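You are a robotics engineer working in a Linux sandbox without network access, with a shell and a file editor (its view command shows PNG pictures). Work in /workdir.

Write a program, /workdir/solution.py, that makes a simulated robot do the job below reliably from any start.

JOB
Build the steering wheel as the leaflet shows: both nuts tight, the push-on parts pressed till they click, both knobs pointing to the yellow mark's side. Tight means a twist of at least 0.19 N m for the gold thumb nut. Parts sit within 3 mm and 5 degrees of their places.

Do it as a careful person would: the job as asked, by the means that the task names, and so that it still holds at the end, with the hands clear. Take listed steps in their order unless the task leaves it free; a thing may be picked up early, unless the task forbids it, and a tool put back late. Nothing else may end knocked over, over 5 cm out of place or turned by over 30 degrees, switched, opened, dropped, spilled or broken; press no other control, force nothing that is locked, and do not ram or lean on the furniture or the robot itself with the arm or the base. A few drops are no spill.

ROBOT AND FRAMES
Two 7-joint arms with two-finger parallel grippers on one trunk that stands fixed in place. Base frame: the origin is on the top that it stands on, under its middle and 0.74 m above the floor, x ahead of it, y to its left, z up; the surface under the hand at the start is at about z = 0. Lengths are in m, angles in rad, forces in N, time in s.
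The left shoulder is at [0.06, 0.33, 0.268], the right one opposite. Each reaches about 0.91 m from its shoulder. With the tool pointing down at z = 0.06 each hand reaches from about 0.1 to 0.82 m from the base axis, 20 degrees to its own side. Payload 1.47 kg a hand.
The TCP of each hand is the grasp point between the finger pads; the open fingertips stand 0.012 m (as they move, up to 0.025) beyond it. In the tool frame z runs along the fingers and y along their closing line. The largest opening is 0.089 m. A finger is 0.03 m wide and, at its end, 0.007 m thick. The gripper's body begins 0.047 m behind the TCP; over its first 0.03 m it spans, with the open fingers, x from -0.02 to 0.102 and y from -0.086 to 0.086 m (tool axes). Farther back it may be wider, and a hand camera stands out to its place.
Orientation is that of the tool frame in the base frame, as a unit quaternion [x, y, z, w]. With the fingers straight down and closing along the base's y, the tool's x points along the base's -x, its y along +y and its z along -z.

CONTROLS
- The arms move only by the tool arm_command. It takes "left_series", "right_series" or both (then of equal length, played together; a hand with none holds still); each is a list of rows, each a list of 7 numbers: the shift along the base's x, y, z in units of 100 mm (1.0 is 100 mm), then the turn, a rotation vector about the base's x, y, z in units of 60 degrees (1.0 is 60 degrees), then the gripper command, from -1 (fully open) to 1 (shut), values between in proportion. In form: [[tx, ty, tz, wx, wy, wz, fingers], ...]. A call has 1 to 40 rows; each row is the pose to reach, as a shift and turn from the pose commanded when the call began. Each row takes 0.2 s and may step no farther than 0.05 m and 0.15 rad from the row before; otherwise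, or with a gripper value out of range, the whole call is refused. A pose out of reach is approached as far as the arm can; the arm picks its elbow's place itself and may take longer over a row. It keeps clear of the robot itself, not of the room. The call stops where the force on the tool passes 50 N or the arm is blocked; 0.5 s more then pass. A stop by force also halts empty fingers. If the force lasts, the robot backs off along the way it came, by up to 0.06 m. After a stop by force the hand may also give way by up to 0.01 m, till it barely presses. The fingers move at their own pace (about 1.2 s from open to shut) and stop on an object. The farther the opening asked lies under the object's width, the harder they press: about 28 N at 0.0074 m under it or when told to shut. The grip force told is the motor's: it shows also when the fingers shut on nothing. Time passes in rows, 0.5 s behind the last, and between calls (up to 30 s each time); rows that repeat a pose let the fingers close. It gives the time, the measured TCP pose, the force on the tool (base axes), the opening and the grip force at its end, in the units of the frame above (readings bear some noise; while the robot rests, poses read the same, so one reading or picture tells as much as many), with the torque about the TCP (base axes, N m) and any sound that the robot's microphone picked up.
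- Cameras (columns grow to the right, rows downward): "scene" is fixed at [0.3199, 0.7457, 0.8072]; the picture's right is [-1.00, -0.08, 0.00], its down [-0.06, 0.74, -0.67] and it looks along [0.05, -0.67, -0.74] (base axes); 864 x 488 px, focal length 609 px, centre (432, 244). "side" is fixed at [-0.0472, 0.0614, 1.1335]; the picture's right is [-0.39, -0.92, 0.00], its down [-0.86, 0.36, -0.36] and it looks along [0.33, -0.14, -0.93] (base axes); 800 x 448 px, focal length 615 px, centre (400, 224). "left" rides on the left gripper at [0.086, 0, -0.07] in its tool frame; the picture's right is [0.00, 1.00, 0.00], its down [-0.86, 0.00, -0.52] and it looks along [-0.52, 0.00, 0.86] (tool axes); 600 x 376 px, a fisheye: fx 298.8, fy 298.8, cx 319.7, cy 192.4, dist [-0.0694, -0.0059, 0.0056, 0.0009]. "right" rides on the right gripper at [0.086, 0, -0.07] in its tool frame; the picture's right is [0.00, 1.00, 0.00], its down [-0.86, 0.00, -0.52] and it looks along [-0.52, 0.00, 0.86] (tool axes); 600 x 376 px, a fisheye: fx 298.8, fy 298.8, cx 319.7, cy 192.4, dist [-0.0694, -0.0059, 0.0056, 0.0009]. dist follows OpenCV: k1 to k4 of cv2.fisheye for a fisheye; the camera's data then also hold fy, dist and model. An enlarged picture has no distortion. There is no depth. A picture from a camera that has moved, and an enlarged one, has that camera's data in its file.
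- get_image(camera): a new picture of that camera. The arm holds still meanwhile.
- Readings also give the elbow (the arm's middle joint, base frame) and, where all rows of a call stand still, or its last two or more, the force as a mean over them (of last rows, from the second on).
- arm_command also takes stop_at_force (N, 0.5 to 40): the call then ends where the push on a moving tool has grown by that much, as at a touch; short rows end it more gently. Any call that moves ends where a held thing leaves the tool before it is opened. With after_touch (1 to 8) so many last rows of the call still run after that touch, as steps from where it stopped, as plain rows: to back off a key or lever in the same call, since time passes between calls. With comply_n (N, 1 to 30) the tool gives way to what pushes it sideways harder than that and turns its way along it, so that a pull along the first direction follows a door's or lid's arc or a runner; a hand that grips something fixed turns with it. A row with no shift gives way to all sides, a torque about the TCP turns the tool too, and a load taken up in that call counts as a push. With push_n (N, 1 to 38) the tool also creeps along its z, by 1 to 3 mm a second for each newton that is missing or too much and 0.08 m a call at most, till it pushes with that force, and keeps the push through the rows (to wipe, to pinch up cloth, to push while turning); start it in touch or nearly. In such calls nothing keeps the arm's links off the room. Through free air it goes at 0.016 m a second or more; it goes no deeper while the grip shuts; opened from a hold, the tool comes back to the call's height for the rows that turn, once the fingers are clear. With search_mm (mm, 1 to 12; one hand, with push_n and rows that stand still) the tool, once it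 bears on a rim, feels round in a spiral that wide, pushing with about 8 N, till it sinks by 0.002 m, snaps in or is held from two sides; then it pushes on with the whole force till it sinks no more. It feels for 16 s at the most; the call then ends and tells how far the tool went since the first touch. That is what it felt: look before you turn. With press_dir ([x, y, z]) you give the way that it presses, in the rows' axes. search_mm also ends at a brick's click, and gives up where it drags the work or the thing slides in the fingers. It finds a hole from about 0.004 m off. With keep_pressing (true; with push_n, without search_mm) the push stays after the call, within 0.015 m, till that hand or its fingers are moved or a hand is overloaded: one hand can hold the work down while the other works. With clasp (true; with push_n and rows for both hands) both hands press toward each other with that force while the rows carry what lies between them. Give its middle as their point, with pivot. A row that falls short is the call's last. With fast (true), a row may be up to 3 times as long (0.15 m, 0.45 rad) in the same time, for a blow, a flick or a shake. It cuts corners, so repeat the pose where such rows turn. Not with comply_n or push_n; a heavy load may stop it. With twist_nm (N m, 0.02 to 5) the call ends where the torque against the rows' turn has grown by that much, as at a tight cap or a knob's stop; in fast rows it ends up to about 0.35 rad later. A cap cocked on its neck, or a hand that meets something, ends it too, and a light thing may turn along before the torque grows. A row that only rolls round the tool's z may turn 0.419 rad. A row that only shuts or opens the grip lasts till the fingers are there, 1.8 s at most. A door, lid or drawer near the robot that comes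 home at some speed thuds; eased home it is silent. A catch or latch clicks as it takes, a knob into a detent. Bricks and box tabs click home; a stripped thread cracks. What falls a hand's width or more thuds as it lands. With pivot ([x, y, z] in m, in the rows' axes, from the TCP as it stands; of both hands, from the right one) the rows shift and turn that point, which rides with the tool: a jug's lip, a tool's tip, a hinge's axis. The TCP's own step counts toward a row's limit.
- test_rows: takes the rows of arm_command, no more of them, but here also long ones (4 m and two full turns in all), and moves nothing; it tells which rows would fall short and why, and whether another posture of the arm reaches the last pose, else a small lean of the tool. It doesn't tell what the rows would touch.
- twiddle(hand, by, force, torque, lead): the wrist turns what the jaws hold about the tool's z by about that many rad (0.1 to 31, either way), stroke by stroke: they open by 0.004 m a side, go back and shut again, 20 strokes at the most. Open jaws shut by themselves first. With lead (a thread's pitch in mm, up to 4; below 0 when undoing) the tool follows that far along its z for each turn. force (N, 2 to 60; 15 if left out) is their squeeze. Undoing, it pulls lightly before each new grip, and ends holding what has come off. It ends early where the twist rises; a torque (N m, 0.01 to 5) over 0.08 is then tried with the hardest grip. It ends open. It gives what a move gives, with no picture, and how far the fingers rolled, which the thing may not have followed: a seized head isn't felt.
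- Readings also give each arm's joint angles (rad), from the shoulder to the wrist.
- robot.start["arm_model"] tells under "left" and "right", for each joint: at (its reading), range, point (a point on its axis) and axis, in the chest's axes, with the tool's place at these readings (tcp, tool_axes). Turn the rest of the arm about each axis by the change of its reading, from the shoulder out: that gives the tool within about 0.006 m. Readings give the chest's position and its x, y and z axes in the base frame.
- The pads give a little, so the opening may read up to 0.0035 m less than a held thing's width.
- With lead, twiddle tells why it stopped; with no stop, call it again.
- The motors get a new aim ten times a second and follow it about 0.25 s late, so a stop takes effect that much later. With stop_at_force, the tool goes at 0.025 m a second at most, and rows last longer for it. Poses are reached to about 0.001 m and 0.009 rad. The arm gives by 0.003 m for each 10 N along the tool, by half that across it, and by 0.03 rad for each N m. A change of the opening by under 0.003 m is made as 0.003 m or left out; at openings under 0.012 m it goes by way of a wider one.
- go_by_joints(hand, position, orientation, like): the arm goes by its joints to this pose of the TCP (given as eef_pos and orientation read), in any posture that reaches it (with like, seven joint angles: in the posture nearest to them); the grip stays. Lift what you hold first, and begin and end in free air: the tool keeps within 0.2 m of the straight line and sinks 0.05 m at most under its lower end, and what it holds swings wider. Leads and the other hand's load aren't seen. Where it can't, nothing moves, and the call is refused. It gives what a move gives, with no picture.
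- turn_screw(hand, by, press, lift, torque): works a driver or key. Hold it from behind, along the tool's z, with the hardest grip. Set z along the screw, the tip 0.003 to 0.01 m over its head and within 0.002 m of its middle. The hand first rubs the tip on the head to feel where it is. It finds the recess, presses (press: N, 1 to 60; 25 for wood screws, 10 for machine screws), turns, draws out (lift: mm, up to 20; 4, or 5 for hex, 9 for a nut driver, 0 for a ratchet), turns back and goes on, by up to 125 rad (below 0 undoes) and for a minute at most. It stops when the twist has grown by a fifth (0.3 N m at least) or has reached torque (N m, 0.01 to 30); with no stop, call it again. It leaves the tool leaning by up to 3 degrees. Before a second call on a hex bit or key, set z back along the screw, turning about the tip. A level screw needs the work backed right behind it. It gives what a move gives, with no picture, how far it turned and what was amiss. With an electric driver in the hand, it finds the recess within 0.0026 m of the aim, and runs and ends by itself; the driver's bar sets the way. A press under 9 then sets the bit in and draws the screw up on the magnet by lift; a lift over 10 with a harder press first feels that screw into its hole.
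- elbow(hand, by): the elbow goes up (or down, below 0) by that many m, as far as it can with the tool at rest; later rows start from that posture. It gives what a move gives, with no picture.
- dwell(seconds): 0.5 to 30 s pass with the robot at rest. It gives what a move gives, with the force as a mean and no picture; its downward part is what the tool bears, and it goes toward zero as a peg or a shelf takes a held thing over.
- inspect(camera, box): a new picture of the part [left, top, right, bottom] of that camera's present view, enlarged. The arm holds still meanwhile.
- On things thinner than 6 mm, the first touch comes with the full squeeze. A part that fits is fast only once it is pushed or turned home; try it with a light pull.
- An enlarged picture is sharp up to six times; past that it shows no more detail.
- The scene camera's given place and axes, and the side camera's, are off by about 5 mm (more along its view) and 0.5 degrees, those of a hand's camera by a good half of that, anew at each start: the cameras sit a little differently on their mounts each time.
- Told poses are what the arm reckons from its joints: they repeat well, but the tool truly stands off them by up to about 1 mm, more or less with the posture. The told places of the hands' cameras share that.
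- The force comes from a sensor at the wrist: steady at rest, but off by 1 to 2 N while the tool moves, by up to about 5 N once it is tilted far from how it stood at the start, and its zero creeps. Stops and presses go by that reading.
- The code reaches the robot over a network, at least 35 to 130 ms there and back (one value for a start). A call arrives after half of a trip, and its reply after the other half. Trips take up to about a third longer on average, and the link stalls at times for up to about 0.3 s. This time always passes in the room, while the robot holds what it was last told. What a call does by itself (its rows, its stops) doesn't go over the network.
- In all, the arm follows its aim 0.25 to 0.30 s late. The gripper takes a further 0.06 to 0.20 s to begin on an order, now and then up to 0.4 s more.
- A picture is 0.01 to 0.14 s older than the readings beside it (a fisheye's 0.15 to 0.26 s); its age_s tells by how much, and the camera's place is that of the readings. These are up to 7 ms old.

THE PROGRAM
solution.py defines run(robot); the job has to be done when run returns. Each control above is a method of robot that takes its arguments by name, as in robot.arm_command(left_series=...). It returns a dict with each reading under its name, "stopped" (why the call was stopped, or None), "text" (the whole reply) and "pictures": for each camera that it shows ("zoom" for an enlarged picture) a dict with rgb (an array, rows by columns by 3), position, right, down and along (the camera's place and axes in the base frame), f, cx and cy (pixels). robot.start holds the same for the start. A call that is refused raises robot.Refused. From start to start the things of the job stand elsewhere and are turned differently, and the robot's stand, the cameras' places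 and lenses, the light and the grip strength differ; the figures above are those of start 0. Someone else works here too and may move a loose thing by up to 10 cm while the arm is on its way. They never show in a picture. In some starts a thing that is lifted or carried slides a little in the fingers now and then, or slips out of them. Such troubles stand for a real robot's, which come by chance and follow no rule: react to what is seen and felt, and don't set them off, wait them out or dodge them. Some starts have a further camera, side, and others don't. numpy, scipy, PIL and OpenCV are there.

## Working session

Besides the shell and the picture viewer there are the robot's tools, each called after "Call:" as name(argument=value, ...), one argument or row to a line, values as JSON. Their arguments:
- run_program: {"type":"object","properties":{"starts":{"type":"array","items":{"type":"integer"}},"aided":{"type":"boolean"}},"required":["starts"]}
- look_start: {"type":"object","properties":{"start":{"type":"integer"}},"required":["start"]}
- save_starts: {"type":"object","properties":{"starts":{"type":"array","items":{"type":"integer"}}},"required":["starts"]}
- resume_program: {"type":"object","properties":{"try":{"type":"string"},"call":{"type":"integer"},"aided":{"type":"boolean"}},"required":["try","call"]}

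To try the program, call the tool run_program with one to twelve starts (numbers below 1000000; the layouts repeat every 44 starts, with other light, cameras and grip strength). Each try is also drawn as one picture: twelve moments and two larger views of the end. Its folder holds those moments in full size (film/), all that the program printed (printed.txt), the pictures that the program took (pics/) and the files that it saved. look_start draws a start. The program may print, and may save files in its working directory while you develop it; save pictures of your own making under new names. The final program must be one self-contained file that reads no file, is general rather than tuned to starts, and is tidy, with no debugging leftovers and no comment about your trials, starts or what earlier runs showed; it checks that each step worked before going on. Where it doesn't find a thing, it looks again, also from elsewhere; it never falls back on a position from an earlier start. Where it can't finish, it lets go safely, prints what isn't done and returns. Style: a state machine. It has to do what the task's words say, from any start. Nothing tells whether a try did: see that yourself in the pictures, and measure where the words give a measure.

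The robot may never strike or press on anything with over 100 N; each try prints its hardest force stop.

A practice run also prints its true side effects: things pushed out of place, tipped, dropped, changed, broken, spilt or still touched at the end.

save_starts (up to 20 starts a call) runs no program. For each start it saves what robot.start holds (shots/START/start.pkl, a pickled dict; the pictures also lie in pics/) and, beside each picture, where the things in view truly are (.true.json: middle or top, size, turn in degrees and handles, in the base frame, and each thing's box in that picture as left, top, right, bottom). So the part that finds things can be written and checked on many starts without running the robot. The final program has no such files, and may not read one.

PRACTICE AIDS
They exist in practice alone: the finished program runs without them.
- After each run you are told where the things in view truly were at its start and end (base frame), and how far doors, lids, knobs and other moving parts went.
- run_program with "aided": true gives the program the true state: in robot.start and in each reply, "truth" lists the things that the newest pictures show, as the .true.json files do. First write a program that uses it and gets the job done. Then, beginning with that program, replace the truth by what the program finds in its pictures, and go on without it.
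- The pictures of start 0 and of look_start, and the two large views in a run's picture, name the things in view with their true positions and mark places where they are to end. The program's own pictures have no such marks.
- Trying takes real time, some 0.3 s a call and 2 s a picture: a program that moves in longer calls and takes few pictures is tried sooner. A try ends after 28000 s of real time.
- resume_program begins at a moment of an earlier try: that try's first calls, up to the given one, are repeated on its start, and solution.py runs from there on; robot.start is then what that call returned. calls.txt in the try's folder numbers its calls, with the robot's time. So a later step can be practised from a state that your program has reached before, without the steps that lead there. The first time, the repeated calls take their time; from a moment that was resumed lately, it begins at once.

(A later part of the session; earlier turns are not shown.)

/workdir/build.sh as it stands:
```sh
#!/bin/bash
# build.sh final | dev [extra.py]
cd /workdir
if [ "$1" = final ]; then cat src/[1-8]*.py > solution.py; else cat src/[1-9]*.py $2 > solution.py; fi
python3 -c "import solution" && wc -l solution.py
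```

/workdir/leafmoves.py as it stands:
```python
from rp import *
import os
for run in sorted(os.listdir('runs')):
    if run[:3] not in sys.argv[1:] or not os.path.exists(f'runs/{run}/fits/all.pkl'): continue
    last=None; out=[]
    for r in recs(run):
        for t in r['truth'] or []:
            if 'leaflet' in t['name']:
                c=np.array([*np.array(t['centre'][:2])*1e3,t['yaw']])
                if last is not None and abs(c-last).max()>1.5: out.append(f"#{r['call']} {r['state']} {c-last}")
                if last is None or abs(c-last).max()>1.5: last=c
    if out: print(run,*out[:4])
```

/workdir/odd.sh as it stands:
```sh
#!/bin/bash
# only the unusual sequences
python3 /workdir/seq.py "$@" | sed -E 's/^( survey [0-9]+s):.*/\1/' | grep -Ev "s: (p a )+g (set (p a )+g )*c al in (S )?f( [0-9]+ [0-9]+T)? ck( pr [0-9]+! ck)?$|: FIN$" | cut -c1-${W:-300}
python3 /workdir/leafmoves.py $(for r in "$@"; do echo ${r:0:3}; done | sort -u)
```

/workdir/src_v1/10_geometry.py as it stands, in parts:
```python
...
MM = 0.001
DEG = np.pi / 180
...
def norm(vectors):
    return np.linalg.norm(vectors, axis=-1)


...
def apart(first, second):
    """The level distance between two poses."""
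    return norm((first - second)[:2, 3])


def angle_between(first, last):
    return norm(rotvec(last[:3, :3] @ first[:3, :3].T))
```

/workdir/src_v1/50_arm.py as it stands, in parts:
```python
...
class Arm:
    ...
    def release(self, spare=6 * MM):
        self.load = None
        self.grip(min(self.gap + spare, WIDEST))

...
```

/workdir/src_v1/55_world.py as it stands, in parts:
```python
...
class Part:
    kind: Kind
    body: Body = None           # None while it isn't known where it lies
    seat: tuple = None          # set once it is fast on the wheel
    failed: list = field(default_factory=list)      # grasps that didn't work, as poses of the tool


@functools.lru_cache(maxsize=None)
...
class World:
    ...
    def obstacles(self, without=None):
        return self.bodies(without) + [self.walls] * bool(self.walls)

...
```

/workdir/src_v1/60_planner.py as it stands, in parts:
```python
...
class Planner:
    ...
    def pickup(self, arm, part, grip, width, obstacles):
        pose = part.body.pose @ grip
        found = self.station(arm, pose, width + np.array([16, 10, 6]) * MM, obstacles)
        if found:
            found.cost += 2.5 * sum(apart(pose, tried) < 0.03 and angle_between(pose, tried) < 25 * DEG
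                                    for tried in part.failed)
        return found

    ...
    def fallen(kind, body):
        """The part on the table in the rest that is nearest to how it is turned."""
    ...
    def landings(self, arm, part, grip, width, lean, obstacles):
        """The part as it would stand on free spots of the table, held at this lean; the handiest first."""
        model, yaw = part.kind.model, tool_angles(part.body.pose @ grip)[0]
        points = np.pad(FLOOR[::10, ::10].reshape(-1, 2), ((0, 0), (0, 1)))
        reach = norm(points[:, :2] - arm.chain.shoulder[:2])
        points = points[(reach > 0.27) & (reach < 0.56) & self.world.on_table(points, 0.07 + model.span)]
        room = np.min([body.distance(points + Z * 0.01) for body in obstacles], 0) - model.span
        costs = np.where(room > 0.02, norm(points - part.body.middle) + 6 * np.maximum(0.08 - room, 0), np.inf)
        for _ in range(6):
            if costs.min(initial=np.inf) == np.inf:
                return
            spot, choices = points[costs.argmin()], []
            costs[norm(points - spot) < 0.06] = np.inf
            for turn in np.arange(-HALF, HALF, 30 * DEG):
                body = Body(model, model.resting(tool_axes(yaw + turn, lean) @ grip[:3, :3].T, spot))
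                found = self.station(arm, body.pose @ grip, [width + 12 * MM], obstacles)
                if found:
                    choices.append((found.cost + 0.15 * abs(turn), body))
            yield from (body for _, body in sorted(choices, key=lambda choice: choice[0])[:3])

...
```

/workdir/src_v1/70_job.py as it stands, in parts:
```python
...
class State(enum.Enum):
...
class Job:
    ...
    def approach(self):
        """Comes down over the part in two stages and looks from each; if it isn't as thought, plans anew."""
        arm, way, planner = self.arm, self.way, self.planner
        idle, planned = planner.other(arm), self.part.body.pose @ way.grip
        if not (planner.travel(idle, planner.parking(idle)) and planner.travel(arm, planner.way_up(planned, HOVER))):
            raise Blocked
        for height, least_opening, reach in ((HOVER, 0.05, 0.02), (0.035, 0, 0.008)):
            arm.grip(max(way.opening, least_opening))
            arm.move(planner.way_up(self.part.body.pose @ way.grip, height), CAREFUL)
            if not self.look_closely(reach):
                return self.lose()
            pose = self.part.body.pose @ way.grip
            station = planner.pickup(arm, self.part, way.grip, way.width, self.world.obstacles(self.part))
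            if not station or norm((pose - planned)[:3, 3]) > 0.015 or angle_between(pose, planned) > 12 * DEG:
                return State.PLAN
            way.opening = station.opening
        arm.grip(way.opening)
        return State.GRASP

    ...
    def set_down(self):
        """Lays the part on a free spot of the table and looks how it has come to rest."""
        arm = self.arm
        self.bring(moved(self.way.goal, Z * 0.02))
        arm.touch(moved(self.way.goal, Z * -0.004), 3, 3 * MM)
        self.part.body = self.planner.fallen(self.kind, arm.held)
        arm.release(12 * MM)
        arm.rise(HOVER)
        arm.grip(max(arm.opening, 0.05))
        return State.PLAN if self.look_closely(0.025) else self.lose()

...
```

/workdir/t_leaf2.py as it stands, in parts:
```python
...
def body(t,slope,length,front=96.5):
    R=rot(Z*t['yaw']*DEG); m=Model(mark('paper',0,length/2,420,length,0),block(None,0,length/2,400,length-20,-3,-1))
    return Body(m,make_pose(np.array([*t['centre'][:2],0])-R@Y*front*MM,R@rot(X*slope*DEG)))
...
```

```bash
cd /workdir; python3 - <<'E'
def sub(fn,a,b):
    s=open(fn).read(); assert s.count(a)==1,(fn,a); open(fn,'w').write(s.replace(a,b))
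sub('src/55_world.py',"""    failed: list = field(default_factory=list)      # grasps that didn't work, as poses of the tool
""","""    failed: list = field(default_factory=list)      # grasps that didn't work, as poses of the tool
    laid: list = field(default_factory=list)        # spots of the table where it has been laid down
""")
sub('src/60_planner.py','''        """The part as it would stand on free spots of the table, held at this lean; the handiest first."""
''','''        """The part as it would stand on free spots of the table, held at this lean; the handiest first.
        A spot where it has been laid before comes late, for moving it there again would gain nothing."""
''')
sub('src/60_planner.py',"""np.maximum(0.08 - room, 0), np.inf)
""","""np.maximum(0.08 - room, 0), np.inf)
        costs += 0.2 * sum(norm(points - spot) < 0.04 for spot in part.laid)
""")
sub('src/70_job.py',"""            station = planner.pickup(arm, self.part, way.grip, way.width, self.world.obstacles(self.part))
            if not station or norm((pose - planned)[:3, 3]) > 0.015 or angle_between(pose, planned) > 12 * DEG:
                return State.PLAN
""","""            if apart(pose, planned) > 0.015 or angle_between(pose, planned) > 12 * DEG:
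                return State.PLAN
            station = planner.pickup(arm, self.part, way.grip, way.width, self.world.obstacles(self.part))
            if not station:
                self.part.failed.append(pose)
                return State.PLAN
""")
sub('src/70_job.py',"""        self.part.body = self.planner.fallen(self.kind, arm.held)
        arm.release(12 * MM)
""","""        self.part.body = self.planner.fallen(self.kind, arm.held)
        self.part.laid.append(self.part.body.footing)
        arm.release(12 * MM)
""")
E
sed -n 85,97p src/10_geometry.py; grep -n -A4 "def footing" src/20_models.py; ls runs | sed 's/.*start//' | sort -nu | tr '\n' ' '; echo; ls shots | sort -n | tr '\n' ' '; cat seq.py | head -50
```

```text
def unit(vector):
    return vector / norm(vector)


def apart(first, second):
    """The level distance between two poses."""
    return norm((first - second)[:2, 3])


def angle_between(first, last):
    return norm(rotvec(last[:3, :3] @ first[:3, :3].T))


94:    def footing(self):
95-        """The point under its middle, level with its lowest corner."""
96-        return np.array([*self.middle[:2], apply(self.pose, self.model.corners)[:, 2].min()])
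97-
98-    @property
0 1 2 3 4 5 6 7 8 9 10 11 12 13 14 15 16 17 18 19 20 21 22 23 24 25 26 27 28 29 30 31 32 33 34 35 36 37 38 39 40 41 42 43 44 45 46 47 48 49 50 51 52 53 54 55 56 57 58 59 60 61 62 63 64 65 66 67 68 69 70 71 72 73 74 75 76 77 
0 1 2 3 4 5 6 7 8 9 10 11 12 13 14 15 16 17 18 19 20 21 22 23 24 25 26 27 28 29 30 31 32 33 import sys,re
AB=dict(SURVEY='SV',FIND='FIND',PLAN='p',APPROACH='a',GRASP='g',SET_DOWN='set',CARRY='c',ALIGN='al',INSERT='in',FASTEN='f',CHECK='ck',PRESS='pr',TURN='turn',DROPPED='DROP',BLOCKED='BLK',FINISH='FIN')
for run in sys.argv[1:]:
    print('##',run); cur=[]; name='survey'; t0=0
    for l in open(f'runs/{run}/log.txt'):
        if l.startswith('=='):
            st=l.split()[1]; t=int(re.search(r' t(\d+) real',l)[1])
            if st=='CHOOSE': print(f' {name} {t-t0}s:',' '.join(cur)); cur=[]; t0=t; name=None
            else:
                name=name or re.match(r'== \S+ ([a-z]+ [a-z]+|display)',l)[1]
                cur.append(AB[st])
        elif 'FORCED' in l: cur.append('(forced)')
        elif 'RAISED Blocked' in l: cur.append('['+','.join(x.split(':')[0] for x in re.findall(r"'(.*?)'",l))+']')
        elif 'search_mm' in l: cur.append('S' if 'stopped' in l else 'S-')
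        elif 'NOTED' in l and cur and cur[-1]!='SV':
            m=re.search(r'\[(.*?)\] y\S+ t(\S+)(?: ERR \[(.*?)\] y(\S+) T(\S+))?',l)
            cur.append('<z%.0f t%.0f'%(float(m[1].split()[2]),float(m[2]))+('/%s e%.0f'%(m[5],sum(float(x)**2 for x in m[3].split())**.5) if m[3] else '')+'>')
        elif 'plan None' in l: cur.append('NONE')
        elif 'REFUSED' in l: cur.append('REF')
        elif 'Traceback' in l: cur.append('CRASH')
        elif 'fingers rolled:' in l: cur.append('%.0f'%float(re.search(r'rolled: (\S+)',l)[1])+'T'*('rose to' in l))
        elif 'push_n' in l and 'snap' in l: cur.append(re.search(r"push_n': (\d+)",l)[1]+'!')
        elif 'snap' in l: cur.append('!!')
    print(f' {name}:',' '.join(cur))
```

```bash
cd /workdir; sed -i 's/if apart(pose, planned) > 0.015 or/if norm((pose - planned)[:3, 3]) > 0.015 or/' src/70_job.py; diff -r src_v1 src; ./build.sh dev
```

```text
diff -r src_v1/55_world.py src/55_world.py
8a9
>     laid: list = field(default_factory=list)        # spots of the table where it has been laid down
diff -r src_v1/60_planner.py src/60_planner.py
268c268,269
<         """The part as it would stand on free spots of the table, held at this lean; the handiest first."""
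---
>         """The part as it would stand on free spots of the table, held at this lean; the handiest first.
>         A spot where it has been laid before comes late, for moving it there again would gain nothing."""
274a276
>         costs += 0.2 * sum(norm(points - spot) < 0.04 for spot in part.laid)
diff -r src_v1/70_job.py src/70_job.py
124a125,126
>             if norm((pose - planned)[:3, 3]) > 0.015 or angle_between(pose, planned) > 12 * DEG:
>                 return State.PLAN
126c128,129
<             if not station or norm((pose - planned)[:3, 3]) > 0.015 or angle_between(pose, planned) > 12 * DEG:
---
>             if not station:
>                 self.part.failed.append(pose)
167a171
>         self.part.laid.append(self.part.body.footing)
2255 solution.py
```

Call:
run_program(
  starts=[35,79,90,93,96,99,102,105,108,111,114,117],
  aided=true,
)

```text
start 35: the program ran to its end; ended at 1216 s after 645 calls; force stops 0; side effects: none; picture: runs/043_start35/film.png
truly, at the start (base frame, m): green circuit board middle [0.393, 0.343, 0.006], turned -10.0 degrees; aluminium face plate middle [0.436, -0.219, 0.008], turned -98.0 degrees; dash display middle [0.211, 0.191, 0.01], turned 91.0 degrees; shift light bar middle [0.238, 0.351, 0.006], turned -107.0 degrees; gold thumb nut middle [0.278, 0.007, 0.008], turned 98.0 degrees; gold thumb nut middle [0.117, -0.097, 0.008], turned -31.0 degrees; orange knob middle [0.446, -0.38, 0.009], turned 116.0 degrees; purple knob middle [0.248, 0.503, 0.009], turned 19.0 degrees; red button cap middle [0.253, -0.058, 0.007], turned 24.0 degrees; yellow button cap middle [0.313, -0.382, 0.007], turned -44.0 degrees; green button cap middle [0.495, 0.065, 0.007], turned 123.0 degrees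; blue button cap middle [0.267, -0.209, 0.007], turned -5.0 degrees; red hand grip middle [0.507, 0.161, 0.01], turned -152.0 degrees; red hand grip middle [0.562, -0.312, 0.01], turned 26.0 degrees; carbon wheel plate middle [0.381, 0.08, 0.044], turned -90.0 degrees; leaflet middle [0.675, 0.146, 0.133], turned -91.0 degrees
truly, at the end (base frame, m): green circuit board middle [0.378, 0.081, 0.056], turned -92.0 degrees; aluminium face plate middle [0.377, 0.081, 0.074], turned -93.0 degrees; dash display middle [0.39, 0.081, 0.062], turned -92.0 degrees; shift light bar middle [0.422, 0.079, 0.062], turned 87.0 degrees; gold thumb nut middle [0.335, 0.016, 0.077], turned 148.0 degrees; gold thumb nut middle [0.341, 0.148, 0.076], turned -18.0 degrees; orange knob middle [0.346, 0.117, 0.08], turned -92.0 degrees; purple knob middle [0.343, 0.047, 0.08], turned -93.0 degrees; red button cap middle [0.416, 0.137, 0.078], turned 82.0 degrees; yellow button cap middle [0.38, 0.139, 0.078], turned 45.0 degrees; green button cap middle [0.411, 0.021, 0.078], turned 120.0 degrees; blue button cap middle [0.375, 0.023, 0.078], turned 38.0 degrees; red hand grip middle [0.383, 0.198, 0.056], turned -93.0 degrees; red hand grip middle [0.373, -0.038, 0.056], turned 87.0 degrees
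The steering wheel is built.

start 79: the program ran to its end; ended at 1264 s after 641 calls; force stops 0; side effects: none; picture: runs/043_start79/film.png
truly, at the start (base frame, m): green circuit board middle [0.393, 0.343, 0.006], turned -10.0 degrees; aluminium face plate middle [0.435, -0.219, 0.008], turned -98.0 degrees; dash display middle [0.211, 0.191, 0.01], turned 91.0 degrees; shift light bar middle [0.238, 0.351, 0.006], turned -107.0 degrees; gold thumb nut middle [0.278, 0.006, 0.008], turned 97.0 degrees; gold thumb nut middle [0.117, -0.097, 0.008], turned -31.0 degrees; orange knob middle [0.446, -0.38, 0.009], turned 116.0 degrees; purple knob middle [0.248, 0.503, 0.009], turned 19.0 degrees; red button cap middle [0.253, -0.058, 0.007], turned 24.0 degrees; yellow button cap middle [0.312, -0.382, 0.007], turned -44.0 degrees; green button cap middle [0.495, 0.065, 0.007], turned 123.0 degrees; blue button cap middle [0.267, -0.21, 0.007], turned -5.0 degrees; red hand grip middle [0.507, 0.161, 0.01], turned -152.0 degrees; red hand grip middle [0.562, -0.312, 0.01], turned 26.0 degrees; carbon wheel plate middle [0.382, 0.08, 0.044], turned -90.0 degrees; leaflet middle [0.675, 0.146, 0.133], turned -91.0 degrees
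truly, at the end (base frame, m): green circuit board middle [0.378, 0.08, 0.056], turned -93.0 degrees; aluminium face plate middle [0.378, 0.08, 0.074], turned -92.0 degrees; dash display middle [0.39, 0.08, 0.062], turned -93.0 degrees; shift light bar middle [0.422, 0.078, 0.062], turned -92.0 degrees; gold thumb nut middle [0.335, 0.016, 0.076], turned 133.0 degrees; gold thumb nut middle [0.341, 0.147, 0.076], turned -45.0 degrees; orange knob middle [0.347, 0.116, 0.08], turned -92.0 degrees; purple knob middle [0.344, 0.046, 0.08], turned -93.0 degrees; red button cap middle [0.416, 0.136, 0.078], turned 27.0 degrees; yellow button cap middle [0.38, 0.138, 0.078], turned 15.0 degrees; green button cap middle [0.412, 0.021, 0.078], turned 106.0 degrees; blue button cap middle [0.376, 0.022, 0.078], turned -17.0 degrees; red hand grip middle [0.383, 0.198, 0.056], turned -92.0 degrees; red hand grip middle [0.373, -0.038, 0.056], turned 87.0 degrees
The steering wheel is built.

start 90: the program ran to its end; ended at 1135 s after 597 calls; force stops 0; side effects: none; picture: runs/043_start90/film.png
truly, at the start (base frame, m): green circuit board middle [0.218, 0.244, 0.006], turned 95.0 degrees; aluminium face plate middle [0.431, -0.269, 0.008], turned -99.0 degrees; dash display middle [0.351, 0.187, 0.01], turned 120.0 degrees; shift light bar middle [0.635, 0.288, 0.006], turned 157.0 degrees; gold thumb nut middle [0.226, 0.128, 0.008], turned -175.0 degrees; gold thumb nut middle [0.2, -0.115, 0.008], turned -133.0 degrees; orange knob middle [0.257, -0.312, 0.009], turned -71.0 degrees; purple knob middle [0.456, 0.291, 0.009], turned 136.0 degrees; red button cap middle [0.135, -0.204, 0.007], turned 37.0 degrees; yellow button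 cap middle [0.185, 0.1, 0.007], turned 107.0 degrees; green button cap middle [0.284, -0.229, 0.007], turned 120.0 degrees; blue button cap middle [0.314, -0.339, 0.007], turned -92.0 degrees; red hand grip middle [0.501, 0.423, 0.01], turned -118.0 degrees; red hand grip middle [0.53, -0.391, 0.01], turned 0.0 degrees; carbon wheel plate middle [0.381, -0.02, 0.044], turned -90.0 degrees; leaflet middle [0.632, -0.081, 0.133], turned -94.0 degrees
truly, at the end (base frame, m): green circuit board middle [0.379, -0.021, 0.056], turned -91.0 degrees; aluminium face plate middle [0.379, -0.021, 0.074], turned -91.0 degrees; dash display middle [0.391, -0.021, 0.062], turned -91.0 degrees; shift light bar middle [0.423, -0.022, 0.062], turned 89.0 degrees; gold thumb nut middle [0.34, 0.047, 0.076], turned -174.0 degrees; gold thumb nut middle [0.336, -0.085, 0.076], turned -174.0 degrees; orange knob middle [0.347, 0.015, 0.08], turned -91.0 degrees; purple knob middle [0.345, -0.055, 0.08], turned -91.0 degrees; red button cap middle [0.416, 0.036, 0.078], turned 67.0 degrees; yellow button cap middle [0.38, 0.037, 0.078], turned 152.0 degrees; green button cap middle [0.413, -0.08, 0.078], turned 165.0 degrees; blue button cap middle [0.377, -0.079, 0.078], turned -78.0 degrees; red hand grip middle [0.381, 0.098, 0.056], turned -92.0 degrees; red hand grip middle [0.375, -0.138, 0.056], turned 89.0 degrees
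The steering wheel is built.

start 93: the program ran to its end; ended at 1104 s after 590 calls; force stops 0; side effects: none; picture: runs/043_start93/film.png
truly, at the start (base frame, m): green circuit board middle [0.331, 0.331, 0.006], turned 11.0 degrees; aluminium face plate middle [0.488, -0.244, 0.008], turned 92.0 degrees; dash display middle [0.375, 0.488, 0.01], turned -115.0 degrees; shift light bar middle [0.571, 0.472, 0.006], turned 22.0 degrees; gold thumb nut middle [0.224, 0.149, 0.008], turned 10.0 degrees; gold thumb nut middle [0.277, -0.134, 0.008], turned -1.0 degrees; orange knob middle [0.669, -0.299, 0.009], turned -105.0 degrees; purple knob middle [0.454, 0.44, 0.009], turned -134.0 degrees; red button cap middle [0.333, -0.192, 0.007], turned 81.0 degrees; yellow button cap middle [0.362, -0.125, 0.007], turned 16.0 degrees; green button cap middle [0.293, -0.206, 0.007], turned -23.0 degrees; blue button cap middle [0.673, -0.185, 0.007], turned 30.0 degrees; red hand grip middle [0.48, 0.322, 0.01], turned 164.0 degrees; red hand grip middle [0.357, -0.314, 0.01], turned 37.0 degrees; carbon wheel plate middle [0.382, 0.08, 0.044], turned -90.0 degrees; leaflet middle [0.673, 0.055, 0.133], turned -90.0 degrees
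truly, at the end (base frame, m): green circuit board middle [0.378, 0.081, 0.056], turned -92.0 degrees; aluminium face plate middle [0.379, 0.08, 0.074], turned -93.0 degrees; dash display middle [0.39, 0.08, 0.062], turned -93.0 degrees; shift light bar middle [0.422, 0.079, 0.062], turned -92.0 degrees; gold thumb nut middle [0.341, 0.147, 0.076], turned -9.0 degrees; gold thumb nut middle [0.335, 0.016, 0.076], turned -59.0 degrees; orange knob middle [0.347, 0.117, 0.08], turned -92.0 degrees; purple knob middle [0.344, 0.047, 0.08], turned -93.0 degrees; red button cap middle [0.417, 0.136, 0.078], turned 154.0 degrees; yellow button cap middle [0.381, 0.138, 0.078], turned -12.0 degrees; green button cap middle [0.412, 0.021, 0.078], turned -41.0 degrees; blue button cap middle [0.376, 0.022, 0.078], turned 103.0 degrees; red hand grip middle [0.383, 0.198, 0.056], turned 88.0 degrees; red hand grip middle [0.373, -0.038, 0.056], turned 88.0 degrees
The steering wheel is built.

start 96: the program ran to its end; ended at 1124 s after 589 calls; force stops 0; side effects: none; picture: runs/043_start96/film.png
truly, at the start (base frame, m): green circuit board middle [0.27, 0.303, 0.006], turned 140.0 degrees; aluminium face plate middle [0.344, -0.356, 0.008], turned 136.0 degrees; dash display middle [0.513, 0.049, 0.01], turned -60.0 degrees; shift light bar middle [0.73, 0.303, 0.006], turned -99.0 degrees; gold thumb nut middle [0.486, 0.189, 0.008], turned -107.0 degrees; gold thumb nut middle [0.148, -0.081, 0.008], turned -178.0 degrees; orange knob middle [0.511, -0.307, 0.009], turned -71.0 degrees; purple knob middle [0.424, 0.433, 0.009], turned -47.0 degrees; red button cap middle [0.505, -0.203, 0.007], turned 57.0 degrees; yellow button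 cap middle [0.269, 0.021, 0.007], turned 88.0 degrees; green button cap middle [0.488, -0.486, 0.007], turned 119.0 degrees; blue button cap middle [0.392, -0.547, 0.007], turned 96.0 degrees; red hand grip middle [0.375, 0.144, 0.01], turned -74.0 degrees; red hand grip middle [0.633, -0.393, 0.01], turned -44.0 degrees; carbon wheel plate middle [0.381, -0.07, 0.044], turned -90.0 degrees; leaflet middle [0.672, -0.083, 0.133], turned -90.0 degrees
truly, at the end (base frame, m): green circuit board middle [0.378, -0.069, 0.056], turned -90.0 degrees; aluminium face plate middle [0.377, -0.069, 0.074], turned -91.0 degrees; dash display middle [0.39, -0.07, 0.062], turned -90.0 degrees; shift light bar middle [0.422, -0.07, 0.062], turned -90.0 degrees; gold thumb nut middle [0.338, -0.004, 0.076], turned 180.0 degrees; gold thumb nut middle [0.337, -0.136, 0.077], turned 139.0 degrees; orange knob middle [0.344, -0.034, 0.08], turned -91.0 degrees; purple knob middle [0.344, -0.104, 0.08], turned -90.0 degrees; red button cap middle [0.414, -0.012, 0.078], turned 72.0 degrees; yellow button cap middle [0.378, -0.011, 0.078], turned 75.0 degrees; green button cap middle [0.413, -0.128, 0.078], turned 133.0 degrees; blue button cap middle [0.377, -0.127, 0.078], turned 108.0 degrees; red hand grip middle [0.379, 0.048, 0.056], turned -90.0 degrees; red hand grip middle [0.377, -0.188, 0.056], turned 90.0 degrees
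The steering wheel is built.

start 99: the program ran to its end; ended at 1143 s after 598 calls; force stops 0; side effects: none; picture: runs/043_start99/film.png
truly, at the start (base frame, m): green circuit board middle [0.326, 0.532, 0.006], turned 147.0 degrees; aluminium face plate middle [0.617, -0.29, 0.008], turned 179.0 degrees; dash display middle [0.38, 0.304, 0.01], turned 11.0 degrees; shift light bar middle [0.685, 0.423, 0.006], turned -62.0 degrees; gold thumb nut middle [0.219, 0.239, 0.008], turned 46.0 degrees; gold thumb nut middle [0.301, -0.108, 0.008], turned -103.0 degrees; orange knob middle [0.442, -0.297, 0.009], turned 118.0 degrees; purple knob middle [0.516, 0.295, 0.009], turned 149.0 degrees; red button cap middle [0.376, -0.23, 0.007], turned -26.0 degrees; yellow button cap middle [0.121, -0.088, 0.007], turned -4.0 degrees; green button cap middle [0.276, -0.004, 0.007], turned -6.0 degrees; blue button cap middle [0.558, -0.158, 0.007], turned 114.0 degrees; red hand grip middle [0.5, 0.414, 0.01], turned -106.0 degrees; red hand grip middle [0.498, 0.094, 0.01], turned -162.0 degrees; carbon wheel plate middle [0.382, 0.13, 0.044], turned -90.0 degrees; leaflet middle [0.677, 0.125, 0.133], turned -89.0 degrees
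truly, at the end (base frame, m): green circuit board middle [0.378, 0.13, 0.056], turned -91.0 degrees; aluminium face plate middle [0.379, 0.129, 0.074], turned -91.0 degrees; dash display middle [0.39, 0.13, 0.062], turned -91.0 degrees; shift light bar middle [0.422, 0.129, 0.062], turned -91.0 degrees; gold thumb nut middle [0.339, 0.197, 0.076], turned 80.0 degrees; gold thumb nut middle [0.336, 0.065, 0.076], turned -102.0 degrees; orange knob middle [0.346, 0.165, 0.08], turned -91.0 degrees; purple knob middle [0.345, 0.095, 0.08], turned -91.0 degrees; red button cap middle [0.416, 0.186, 0.078], turned -43.0 degrees; yellow button cap middle [0.38, 0.187, 0.078], turned -92.0 degrees; green button cap middle [0.413, 0.07, 0.078], turned 21.0 degrees; blue button cap middle [0.377, 0.071, 0.078], turned 175.0 degrees; red hand grip middle [0.381, 0.248, 0.056], turned -91.0 degrees; red hand grip middle [0.375, 0.012, 0.056], turned -91.0 degrees
The steering wheel is built.

start 102: the program ran to its end; ended at 1164 s after 614 calls; force stops 0; side effects: none; picture: runs/043_start102/film.png
truly, at the start (base frame, m): green circuit board middle [0.434, 0.202, 0.006], turned 71.0 degrees; aluminium face plate middle [0.405, -0.365, 0.008], turned -117.0 degrees; dash display middle [0.252, 0.287, 0.01], turned -98.0 degrees; shift light bar middle [0.587, 0.338, 0.006], turned -170.0 degrees; gold thumb nut middle [0.126, 0.117, 0.008], turned 69.0 degrees; gold thumb nut middle [0.309, 0.153, 0.008], turned 48.0 degrees; orange knob middle [0.524, -0.356, 0.009], turned 25.0 degrees; purple knob middle [0.437, 0.325, 0.009], turned -137.0 degrees; red button cap middle [0.227, -0.013, 0.007], turned -68.0 degrees; yellow button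 cap middle [0.248, -0.255, 0.007], turned 162.0 degrees; green button cap middle [0.07, -0.203, 0.007], turned -149.0 degrees; blue button cap middle [0.232, -0.41, 0.007], turned 50.0 degrees; red hand grip middle [0.68, 0.278, 0.01], turned -1.0 degrees; red hand grip middle [0.596, -0.528, 0.01], turned -70.0 degrees; carbon wheel plate middle [0.381, -0.07, 0.044], turned -90.0 degrees; leaflet middle [0.653, -0.022, 0.133], turned -97.0 degrees
truly, at the end (base frame, m): green circuit board middle [0.379, -0.069, 0.056], turned -92.0 degrees; aluminium face plate middle [0.379, -0.07, 0.074], turned -93.0 degrees; dash display middle [0.391, -0.07, 0.062], turned -93.0 degrees; shift light bar middle [0.422, -0.071, 0.062], turned 87.0 degrees; gold thumb nut middle [0.335, -0.134, 0.076], turned 125.0 degrees; gold thumb nut middle [0.341, -0.002, 0.076], turned -8.0 degrees; orange knob middle [0.347, -0.033, 0.08], turned -94.0 degrees; purple knob middle [0.344, -0.103, 0.08], turned -92.0 degrees; red button cap middle [0.417, -0.014, 0.078], turned -112.0 degrees; yellow button cap middle [0.381, -0.012, 0.078], turned -125.0 degrees; green button cap middle [0.412, -0.129, 0.078], turned -165.0 degrees; blue button cap middle [0.376, -0.128, 0.078], turned 136.0 degrees; red hand grip middle [0.383, 0.048, 0.056], turned -92.0 degrees; red hand grip middle [0.373, -0.188, 0.056], turned -92.0 degrees
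The steering wheel is built.

start 105: the program ran to its end; ended at 1216 s after 668 calls; force stops 0; side effects: none; picture: runs/043_start105/film.png
truly, at the start (base frame, m): green circuit board middle [0.473, 0.463, 0.006], turned -61.0 degrees; aluminium face plate middle [0.453, -0.237, 0.008], turned -102.0 degrees; dash display middle [0.257, 0.015, 0.01], turned 39.0 degrees; shift light bar middle [0.215, 0.147, 0.006], turned 137.0 degrees; gold thumb nut middle [0.199, 0.333, 0.008], turned 58.0 degrees; gold thumb nut middle [0.522, -0.075, 0.008], turned -14.0 degrees; orange knob middle [0.342, -0.449, 0.009], turned -45.0 degrees; purple knob middle [0.498, 0.22, 0.009], turned -177.0 degrees; red button cap middle [0.16, -0.008, 0.007], turned -93.0 degrees; yellow button cap middle [0.123, -0.027, 0.007], turned 159.0 degrees; green button cap middle [0.698, -0.23, 0.007], turned 101.0 degrees; blue button cap middle [0.258, -0.388, 0.007], turned 16.0 degrees; red hand grip middle [0.412, 0.265, 0.01], turned -152.0 degrees; red hand grip middle [0.305, -0.224, 0.01], turned -58.0 degrees; carbon wheel plate middle [0.382, 0.03, 0.044], turned -90.0 degrees; leaflet middle [0.663, 0.084, 0.133], turned -89.0 degrees
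truly, at the end (base frame, m): green circuit board middle [0.379, 0.03, 0.056], turned -92.0 degrees; aluminium face plate middle [0.378, 0.03, 0.074], turned -93.0 degrees; dash display middle [0.391, 0.029, 0.062], turned -92.0 degrees; shift light bar middle [0.423, 0.028, 0.062], turned -92.0 degrees; gold thumb nut middle [0.341, 0.097, 0.076], turned -43.0 degrees; gold thumb nut middle [0.335, -0.035, 0.077], turned -2.0 degrees; orange knob middle [0.347, 0.067, 0.08], turned -93.0 degrees; purple knob middle [0.343, -0.003, 0.08], turned -93.0 degrees; red button cap middle [0.417, 0.086, 0.078], turned -19.0 degrees; yellow button cap middle [0.381, 0.088, 0.078], turned -172.0 degrees; green button cap middle [0.411, -0.03, 0.078], turned 174.0 degrees; blue button cap middle [0.375, -0.028, 0.078], turned 119.0 degrees; red hand grip middle [0.383, 0.148, 0.056], turned -92.0 degrees; red hand grip middle [0.373, -0.088, 0.056], turned -92.0 degrees
The steering wheel is built.

start 108: the program ran to its end; ended at 1037 s after 565 calls; force stops 0; side effects: none; picture: runs/043_start108/film.png
truly, at the start (base frame, m): green circuit board middle [0.464, 0.427, 0.006], turned -176.0 degrees; aluminium face plate middle [0.159, -0.097, 0.008], turned -75.0 degrees; dash display middle [0.251, 0.052, 0.01], turned -75.0 degrees; shift light bar middle [0.512, 0.321, 0.006], turned 157.0 degrees; gold thumb nut middle [0.35, 0.259, 0.008], turned -5.0 degrees; gold thumb nut middle [0.494, -0.044, 0.008], turned 98.0 degrees; orange knob middle [0.31, -0.184, 0.009], turned -164.0 degrees; purple knob middle [0.503, 0.239, 0.009], turned 112.0 degrees; red button cap middle [0.552, -0.082, 0.007], turned -101.0 degrees; yellow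 button cap middle [0.318, -0.271, 0.007], turned -130.0 degrees; green button cap middle [0.292, -0.341, 0.007], turned -75.0 degrees; blue button cap middle [0.575, -0.302, 0.007], turned 37.0 degrees; red hand grip middle [0.691, 0.422, 0.01], turned 81.0 degrees; red hand grip middle [0.394, -0.17, 0.01], turned 50.0 degrees; carbon wheel plate middle [0.382, 0.03, 0.044], turned -90.0 degrees; leaflet middle [0.678, 0.074, 0.133], turned -89.0 degrees
truly, at the end (base frame, m): green circuit board middle [0.377, 0.03, 0.056], turned -90.0 degrees; aluminium face plate middle [0.378, 0.03, 0.074], turned -90.0 degrees; dash display middle [0.389, 0.03, 0.062], turned -90.0 degrees; shift light bar middle [0.421, 0.03, 0.062], turned 90.0 degrees; gold thumb nut middle [0.338, 0.096, 0.076], turned -44.0 degrees; gold thumb nut middle [0.337, -0.036, 0.077], turned 108.0 degrees; orange knob middle [0.345, 0.065, 0.08], turned -90.0 degrees; purple knob middle [0.345, -0.005, 0.08], turned -91.0 degrees; red button cap middle [0.414, 0.087, 0.078], turned -83.0 degrees; yellow button cap middle [0.378, 0.088, 0.078], turned -96.0 degrees; green button cap middle [0.414, -0.029, 0.078], turned -54.0 degrees; blue button cap middle [0.378, -0.028, 0.078], turned 48.0 degrees; red hand grip middle [0.378, 0.148, 0.056], turned -90.0 degrees; red hand grip middle [0.377, -0.088, 0.056], turned 90.0 degrees
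The steering wheel is built.

start 111: the program ran to its end; ended at 1210 s after 645 calls; force stops 0; side effects: none; picture: runs/043_start111/film.png
truly, at the start (base frame, m): green circuit board middle [0.376, 0.26, 0.006], turned -82.0 degrees; aluminium face plate middle [0.42, -0.347, 0.008], turned -87.0 degrees; dash display middle [0.21, 0.042, 0.01], turned 176.0 degrees; shift light bar middle [0.5, 0.121, 0.006], turned -29.0 degrees; gold thumb nut middle [0.482, -0.157, 0.008], turned 80.0 degrees; gold thumb nut middle [0.255, -0.209, 0.008], turned -157.0 degrees; orange knob middle [0.443, -0.57, 0.009], turned 107.0 degrees; purple knob middle [0.226, 0.263, 0.009], turned -65.0 degrees; red button cap middle [0.125, -0.25, 0.007], turned 107.0 degrees; yellow button cap middle [0.214, -0.029, 0.007], turned -118.0 degrees; green button cap middle [0.261, -0.41, 0.007], turned 102.0 degrees; blue button cap middle [0.198, -0.269, 0.007], turned -86.0 degrees; red hand grip middle [0.587, 0.321, 0.01], turned 29.0 degrees; red hand grip middle [0.627, -0.381, 0.01], turned -152.0 degrees; carbon wheel plate middle [0.381, -0.07, 0.044], turned -90.0 degrees; leaflet middle [0.671, -0.094, 0.133], turned -92.0 degrees
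truly, at the end (base frame, m): green circuit board middle [0.378, -0.07, 0.056], turned -91.0 degrees; aluminium face plate middle [0.377, -0.069, 0.074], turned -91.0 degrees; dash display middle [0.39, -0.07, 0.062], turned -91.0 degrees; shift light bar middle [0.422, -0.071, 0.062], turned -91.0 degrees; gold thumb nut middle [0.339, -0.003, 0.076], turned 152.0 degrees; gold thumb nut middle [0.337, -0.135, 0.076], turned -164.0 degrees; orange knob middle [0.345, -0.034, 0.08], turned -91.0 degrees; purple knob middle [0.344, -0.104, 0.08], turned -92.0 degrees; red button cap middle [0.414, -0.012, 0.078], turned 75.0 degrees; yellow button cap middle [0.378, -0.011, 0.078], turned -151.0 degrees; green button cap middle [0.412, -0.128, 0.078], turned 114.0 degrees; blue button cap middle [0.376, -0.127, 0.078], turned -45.0 degrees; red hand grip middle [0.38, 0.048, 0.056], turned -91.0 degrees; red hand grip middle [0.376, -0.188, 0.056], turned 89.0 degrees
The steering wheel is built.

start 114: the program ran to its end; ended at 1098 s after 605 calls; force stops 0; side effects: none; picture: runs/043_start114/film.png
truly, at the start (base frame, m): green circuit board middle [0.17, 0.089, 0.006], turned -6.0 degrees; aluminium face plate middle [0.453, -0.34, 0.008], turned -87.0 degrees; dash display middle [0.138, -0.079, 0.01], turned -154.0 degrees; shift light bar middle [0.333, 0.196, 0.006], turned 79.0 degrees; gold thumb nut middle [0.231, -0.246, 0.008], turned 13.0 degrees; gold thumb nut middle [0.249, -0.09, 0.008], turned 170.0 degrees; orange knob middle [0.308, -0.249, 0.009], turned 107.0 degrees; purple knob middle [0.48, -0.048, 0.009], turned 75.0 degrees; red button cap middle [0.412, -0.562, 0.007], turned 142.0 degrees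; yellow button cap middle [0.151, -0.175, 0.007], turned -147.0 degrees; green button cap middle [0.415, -0.503, 0.007], turned -155.0 degrees; blue button cap middle [0.314, -0.475, 0.007], turned 71.0 degrees; red hand grip middle [0.408, 0.138, 0.01], turned 2.0 degrees; red hand grip middle [0.623, -0.435, 0.01], turned -65.0 degrees; carbon wheel plate middle [0.381, -0.07, 0.044], turned -90.0 degrees; leaflet middle [0.649, -0.128, 0.133], turned -88.0 degrees
truly, at the end (base frame, m): green circuit board middle [0.378, -0.07, 0.056], turned -88.0 degrees; aluminium face plate middle [0.378, -0.07, 0.074], turned -88.0 degrees; dash display middle [0.39, -0.069, 0.062], turned -88.0 degrees; shift light bar middle [0.422, -0.068, 0.062], turned 92.0 degrees; gold thumb nut middle [0.336, -0.006, 0.076], turned 13.0 degrees; gold thumb nut middle [0.34, -0.137, 0.076], turned 112.0 degrees; orange knob middle [0.344, -0.036, 0.08], turned -88.0 degrees; purple knob middle [0.346, -0.106, 0.08], turned -88.0 degrees; red button cap middle [0.412, -0.011, 0.078], turned -78.0 degrees; yellow button cap middle [0.376, -0.012, 0.078], turned -161.0 degrees; green button cap middle [0.416, -0.127, 0.078], turned -50.0 degrees; blue button cap middle [0.38, -0.128, 0.078], turned 130.0 degrees; red hand grip middle [0.374, 0.048, 0.056], turned -88.0 degrees; red hand grip middle [0.382, -0.188, 0.056], turned -88.0 degrees
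The steering wheel is built.

start 117: the program ran to its end; ended at 1143 s after 615 calls; force stops 0; side effects: none; picture: runs/043_start117/film.png
truly, at the start (base frame, m): green circuit board middle [0.364, 0.159, 0.006], turned -112.0 degrees; aluminium face plate middle [0.314, -0.56, 0.008], turned -76.0 degrees; dash display middle [0.195, 0.222, 0.01], turned 54.0 degrees; shift light bar middle [0.172, -0.05, 0.006], turned -127.0 degrees; gold thumb nut middle [0.158, -0.15, 0.008], turned 16.0 degrees; gold thumb nut middle [0.238, 0.124, 0.008], turned -122.0 degrees; orange knob middle [0.415, -0.361, 0.009], turned 119.0 degrees; purple knob middle [0.592, 0.181, 0.009], turned 0.0 degrees; red button cap middle [0.15, -0.286, 0.007], turned 168.0 degrees; yellow button cap middle [0.341, -0.34, 0.007], turned -24.0 degrees; green button cap middle [0.226, -0.024, 0.007], turned 146.0 degrees; blue button cap middle [0.523, -0.552, 0.007], turned 177.0 degrees; red hand grip middle [0.334, 0.34, 0.01], turned 100.0 degrees; red hand grip middle [0.594, -0.518, 0.01], turned 20.0 degrees; leaflet middle [0.576, -0.163, 0.133], turned -92.0 degrees; carbon wheel plate middle [0.331, -0.12, 0.044], turned -90.0 degrees
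truly, at the end (base frame, m): green circuit board middle [0.328, -0.12, 0.056], turned -90.0 degrees; aluminium face plate middle [0.327, -0.119, 0.074], turned -90.0 degrees; dash display middle [0.34, -0.12, 0.062], turned -90.0 degrees; shift light bar middle [0.372, -0.12, 0.062], turned 90.0 degrees; gold thumb nut middle [0.288, -0.186, 0.077], turned -28.0 degrees; gold thumb nut middle [0.288, -0.054, 0.076], turned 177.0 degrees; orange knob middle [0.294, -0.084, 0.08], turned -90.0 degrees; purple knob middle [0.294, -0.154, 0.08], turned -90.0 degrees; red button cap middle [0.363, -0.061, 0.078], turned -176.0 degrees; yellow button cap middle [0.327, -0.061, 0.078], turned 24.0 degrees; green button cap middle [0.363, -0.177, 0.078], turned 118.0 degrees; blue button cap middle [0.327, -0.177, 0.078], turned -140.0 degrees; red hand grip middle [0.328, -0.002, 0.056], turned 90.0 degrees; red hand grip middle [0.327, -0.238, 0.056], turned 89.0 degrees
The steering wheel is built.
```

```bash
cd /workdir; W=330 ./odd.sh $(ls runs | grep '^043'); for s in 35 79; do echo; grep -E "^== |   plan" runs/043_start$s/log.txt | awk '/PLAN light bar/{f=1} /CARRY light bar/{f=0} f' | grep -E "plan|SET_DOWN" | sed -E 's/ +/ /g'; done
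```

```text
## 043_start102
 survey 60s
 thumb nut 188s: p a g c al in S- f 18 14T ck
## 043_start105
 survey 34s
 circuit board 55s: p a FIND <z6 t0/0 e1> p a g c al in f ck
 orange knob 148s: p a g c DROP FIND <z9 t180/180 e2> p a g set p a p a g set p a g c al in f ck pr 30! ck
 blue cap 90s: p a g DROP FIND <z6 t0/0 e1> p a g set p a g c al in f ck pr 20! ck
## 043_start108
 survey 50s
 light bar 123s: p a g set DROP FIND <z6 t90/90 e2> p a p a g set p a g c al in f ck pr 20! ck
 thumb nut 178s: p a g c al in S- f 19 13T ck
 purple knob 71s: p a FIND <z9 t0/0 e2> p a g c al in S f ck pr 30! ck
## 043_start111
 survey 56s
 purple knob 111s: p a FIND <z9 t0/0 e2> p a p a g set p a g c al in f ck pr 30! ck
## 043_start114
 survey 45s
 thumb nut 192s: p a g set p a g c al in S- f 19 12T ck
 hand grip 70s: p a g c al in S- f ck pr 30! ck
## 043_start117
 survey 39s
 light bar 124s: p a g set p a g set p a g c al in S f ck pr ck
## 043_start35
 survey 92s
 light bar 190s: p a p a FIND <z6 t90/90 e3> p a p a g set p a p a g set p a g set p a g c al in S f ck pr ck
 thumb nut 178s: p a g c al in S- f 20 11T ck
## 043_start79
 survey 53s
 light bar 172s: p a g set p a p a g set p a g set REF p a g c al in f ck pr 20! ck
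 display 120s: p a g DROP FIND <z10 t0/0 e1> p a g set p a g c al in f ck pr 30! ck
 thumb nut 232s: p a g c al in S- DROP FIND <z82 t0/0 e1> p a g f 18 15 0T ck
## 043_start90
 survey 35s
 light bar 103s: p a g set p a g c al in S- al in f ck pr 20! ck
 thumb nut 182s: p a g c al in S- f 18 13T ck
 blue cap 46s: p a g c al in S f ck pr ck
## 043_start93
 survey 5s
 light bar 155s: p a p a FIND <z6 t90/90 e3> p a g set p a g set p a g c al in f ck pr 20! ck
 thumb nut 191s: p a g c al in S f 18 14 0T ck
## 043_start96
 survey 54s
 circuit board 99s: p a g [grasp] BLK p a FIND <z6 t0/0 e0> p a g set p a g c al in f ck
## 043_start99
 survey 48s

 plan left cost 1.3 turn None open 72 from [163.6 -35. ] to [310.7 415.1 25.3] [133.6 47.9] 0.4s
 plan left cost 5.3 turn None open 72 from [163.5 -30. ] to [327.4 399.3 27.8] [163.5 -30. ] 2.8s
 plan left cost 1.4 turn None open 72 from [163.9 -35. ] to [310.6 415. 25.3] [133.9 47.9] 0.8s
 plan left cost 5.1 turn None open 72 from [164. -30.] to [327.4 399.3 27.8] [164. -30.] 0.6s
== SET_DOWN light bar (0, 44) t187 real 589
 plan left cost 3.7 turn None open 72 from [-15.9 -15. ] to [387.6 387. 24.6] [-45.9 60.8] 0.5s
 plan left cost 5.0 turn None open 72 from [164.1 -15. ] to [374.4 400.2 26.4] [164.1 -15. ] 0.6s
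== SET_DOWN light bar (0, 44) t230 real 700
 plan left cost 2.2 turn None open 72 from [-15.8 -15. ] to [429.4 382.4 24.6] [-75.8 60.8] 0.3s
== SET_DOWN light bar (0, 44) t262 real 783
 plan left cost 2.8 turn 3.141592653589793 open 72 from [-75.7 0. ] to [414.8 78.2 80.3] [-179.8 -0. ] 0.2s

 plan left cost 5.3 turn None open 72 from [163.5 -30. ] to [327.4 399.3 27.8] [163.5 -30. ] 0.9s
== SET_DOWN light bar (0, 44) t111 real 361
 plan left cost 3.7 turn None open 72 from [-16.2 -15. ] to [387.6 386.9 24.6] [-46.2 60.8] 0.4s
 plan left cost 4.9 turn None open 72 from [163.9 -15. ] to [374.4 400.2 26.4] [163.9 -15. ] 2.1s
== SET_DOWN light bar (0, 44) t159 real 483
 plan left cost 2.2 turn None open 72 from [-15.9 -15. ] to [380. 367.5 24.6] [74.1 60.8] 0.3s
== SET_DOWN light bar (0, 44) t193 real 562
 plan left cost 2.8 turn 0.0 open 72 from [-105.5 -0. ] to [415.1 80.1 80.3] [-179.3 -0. ] 0.2s
```

```bash
cd /workdir; ./build.sh final; cp solution.py solution_v2.py; md5sum solution.py; diff solution_v1.py solution.py; grep -nE "truth|open\(|pickle|DEV|print\(" solution.py; awk 'length>120' solution.py | wc -l
```

```text
2131 solution.py
8b684a3b5d529d7b3c0c63f87f7bab1a  solution.py
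1091a1092
>     laid: list = field(default_factory=list)        # spots of the table where it has been laid down
1438c1439,1440
<         """The part as it would stand on free spots of the table, held at this lean; the handiest first."""
---
>         """The part as it would stand on free spots of the table, held at this lean; the handiest first.
>         A spot where it has been laid before comes late, for moving it there again would gain nothing."""
1444a1447
>         costs += 0.2 * sum(norm(points - spot) < 0.04 for spot in part.laid)
1888a1892,1893
>             if norm((pose - planned)[:3, 3]) > 0.015 or angle_between(pose, planned) > 12 * DEG:
>                 return State.PLAN
1890c1895,1896
<             if not station or norm((pose - planned)[:3, 3]) > 0.015 or angle_between(pose, planned) > 12 * DEG:
---
>             if not station:
>                 self.part.failed.append(pose)
1931a1938
>         self.part.laid.append(self.part.body.footing)
1805:                print(f'The step {state.name} failed: {error!r}')
2126:        print('Not mounted: ' + ', '.join(undone) if undone else 'The steering wheel is built.')
0
```

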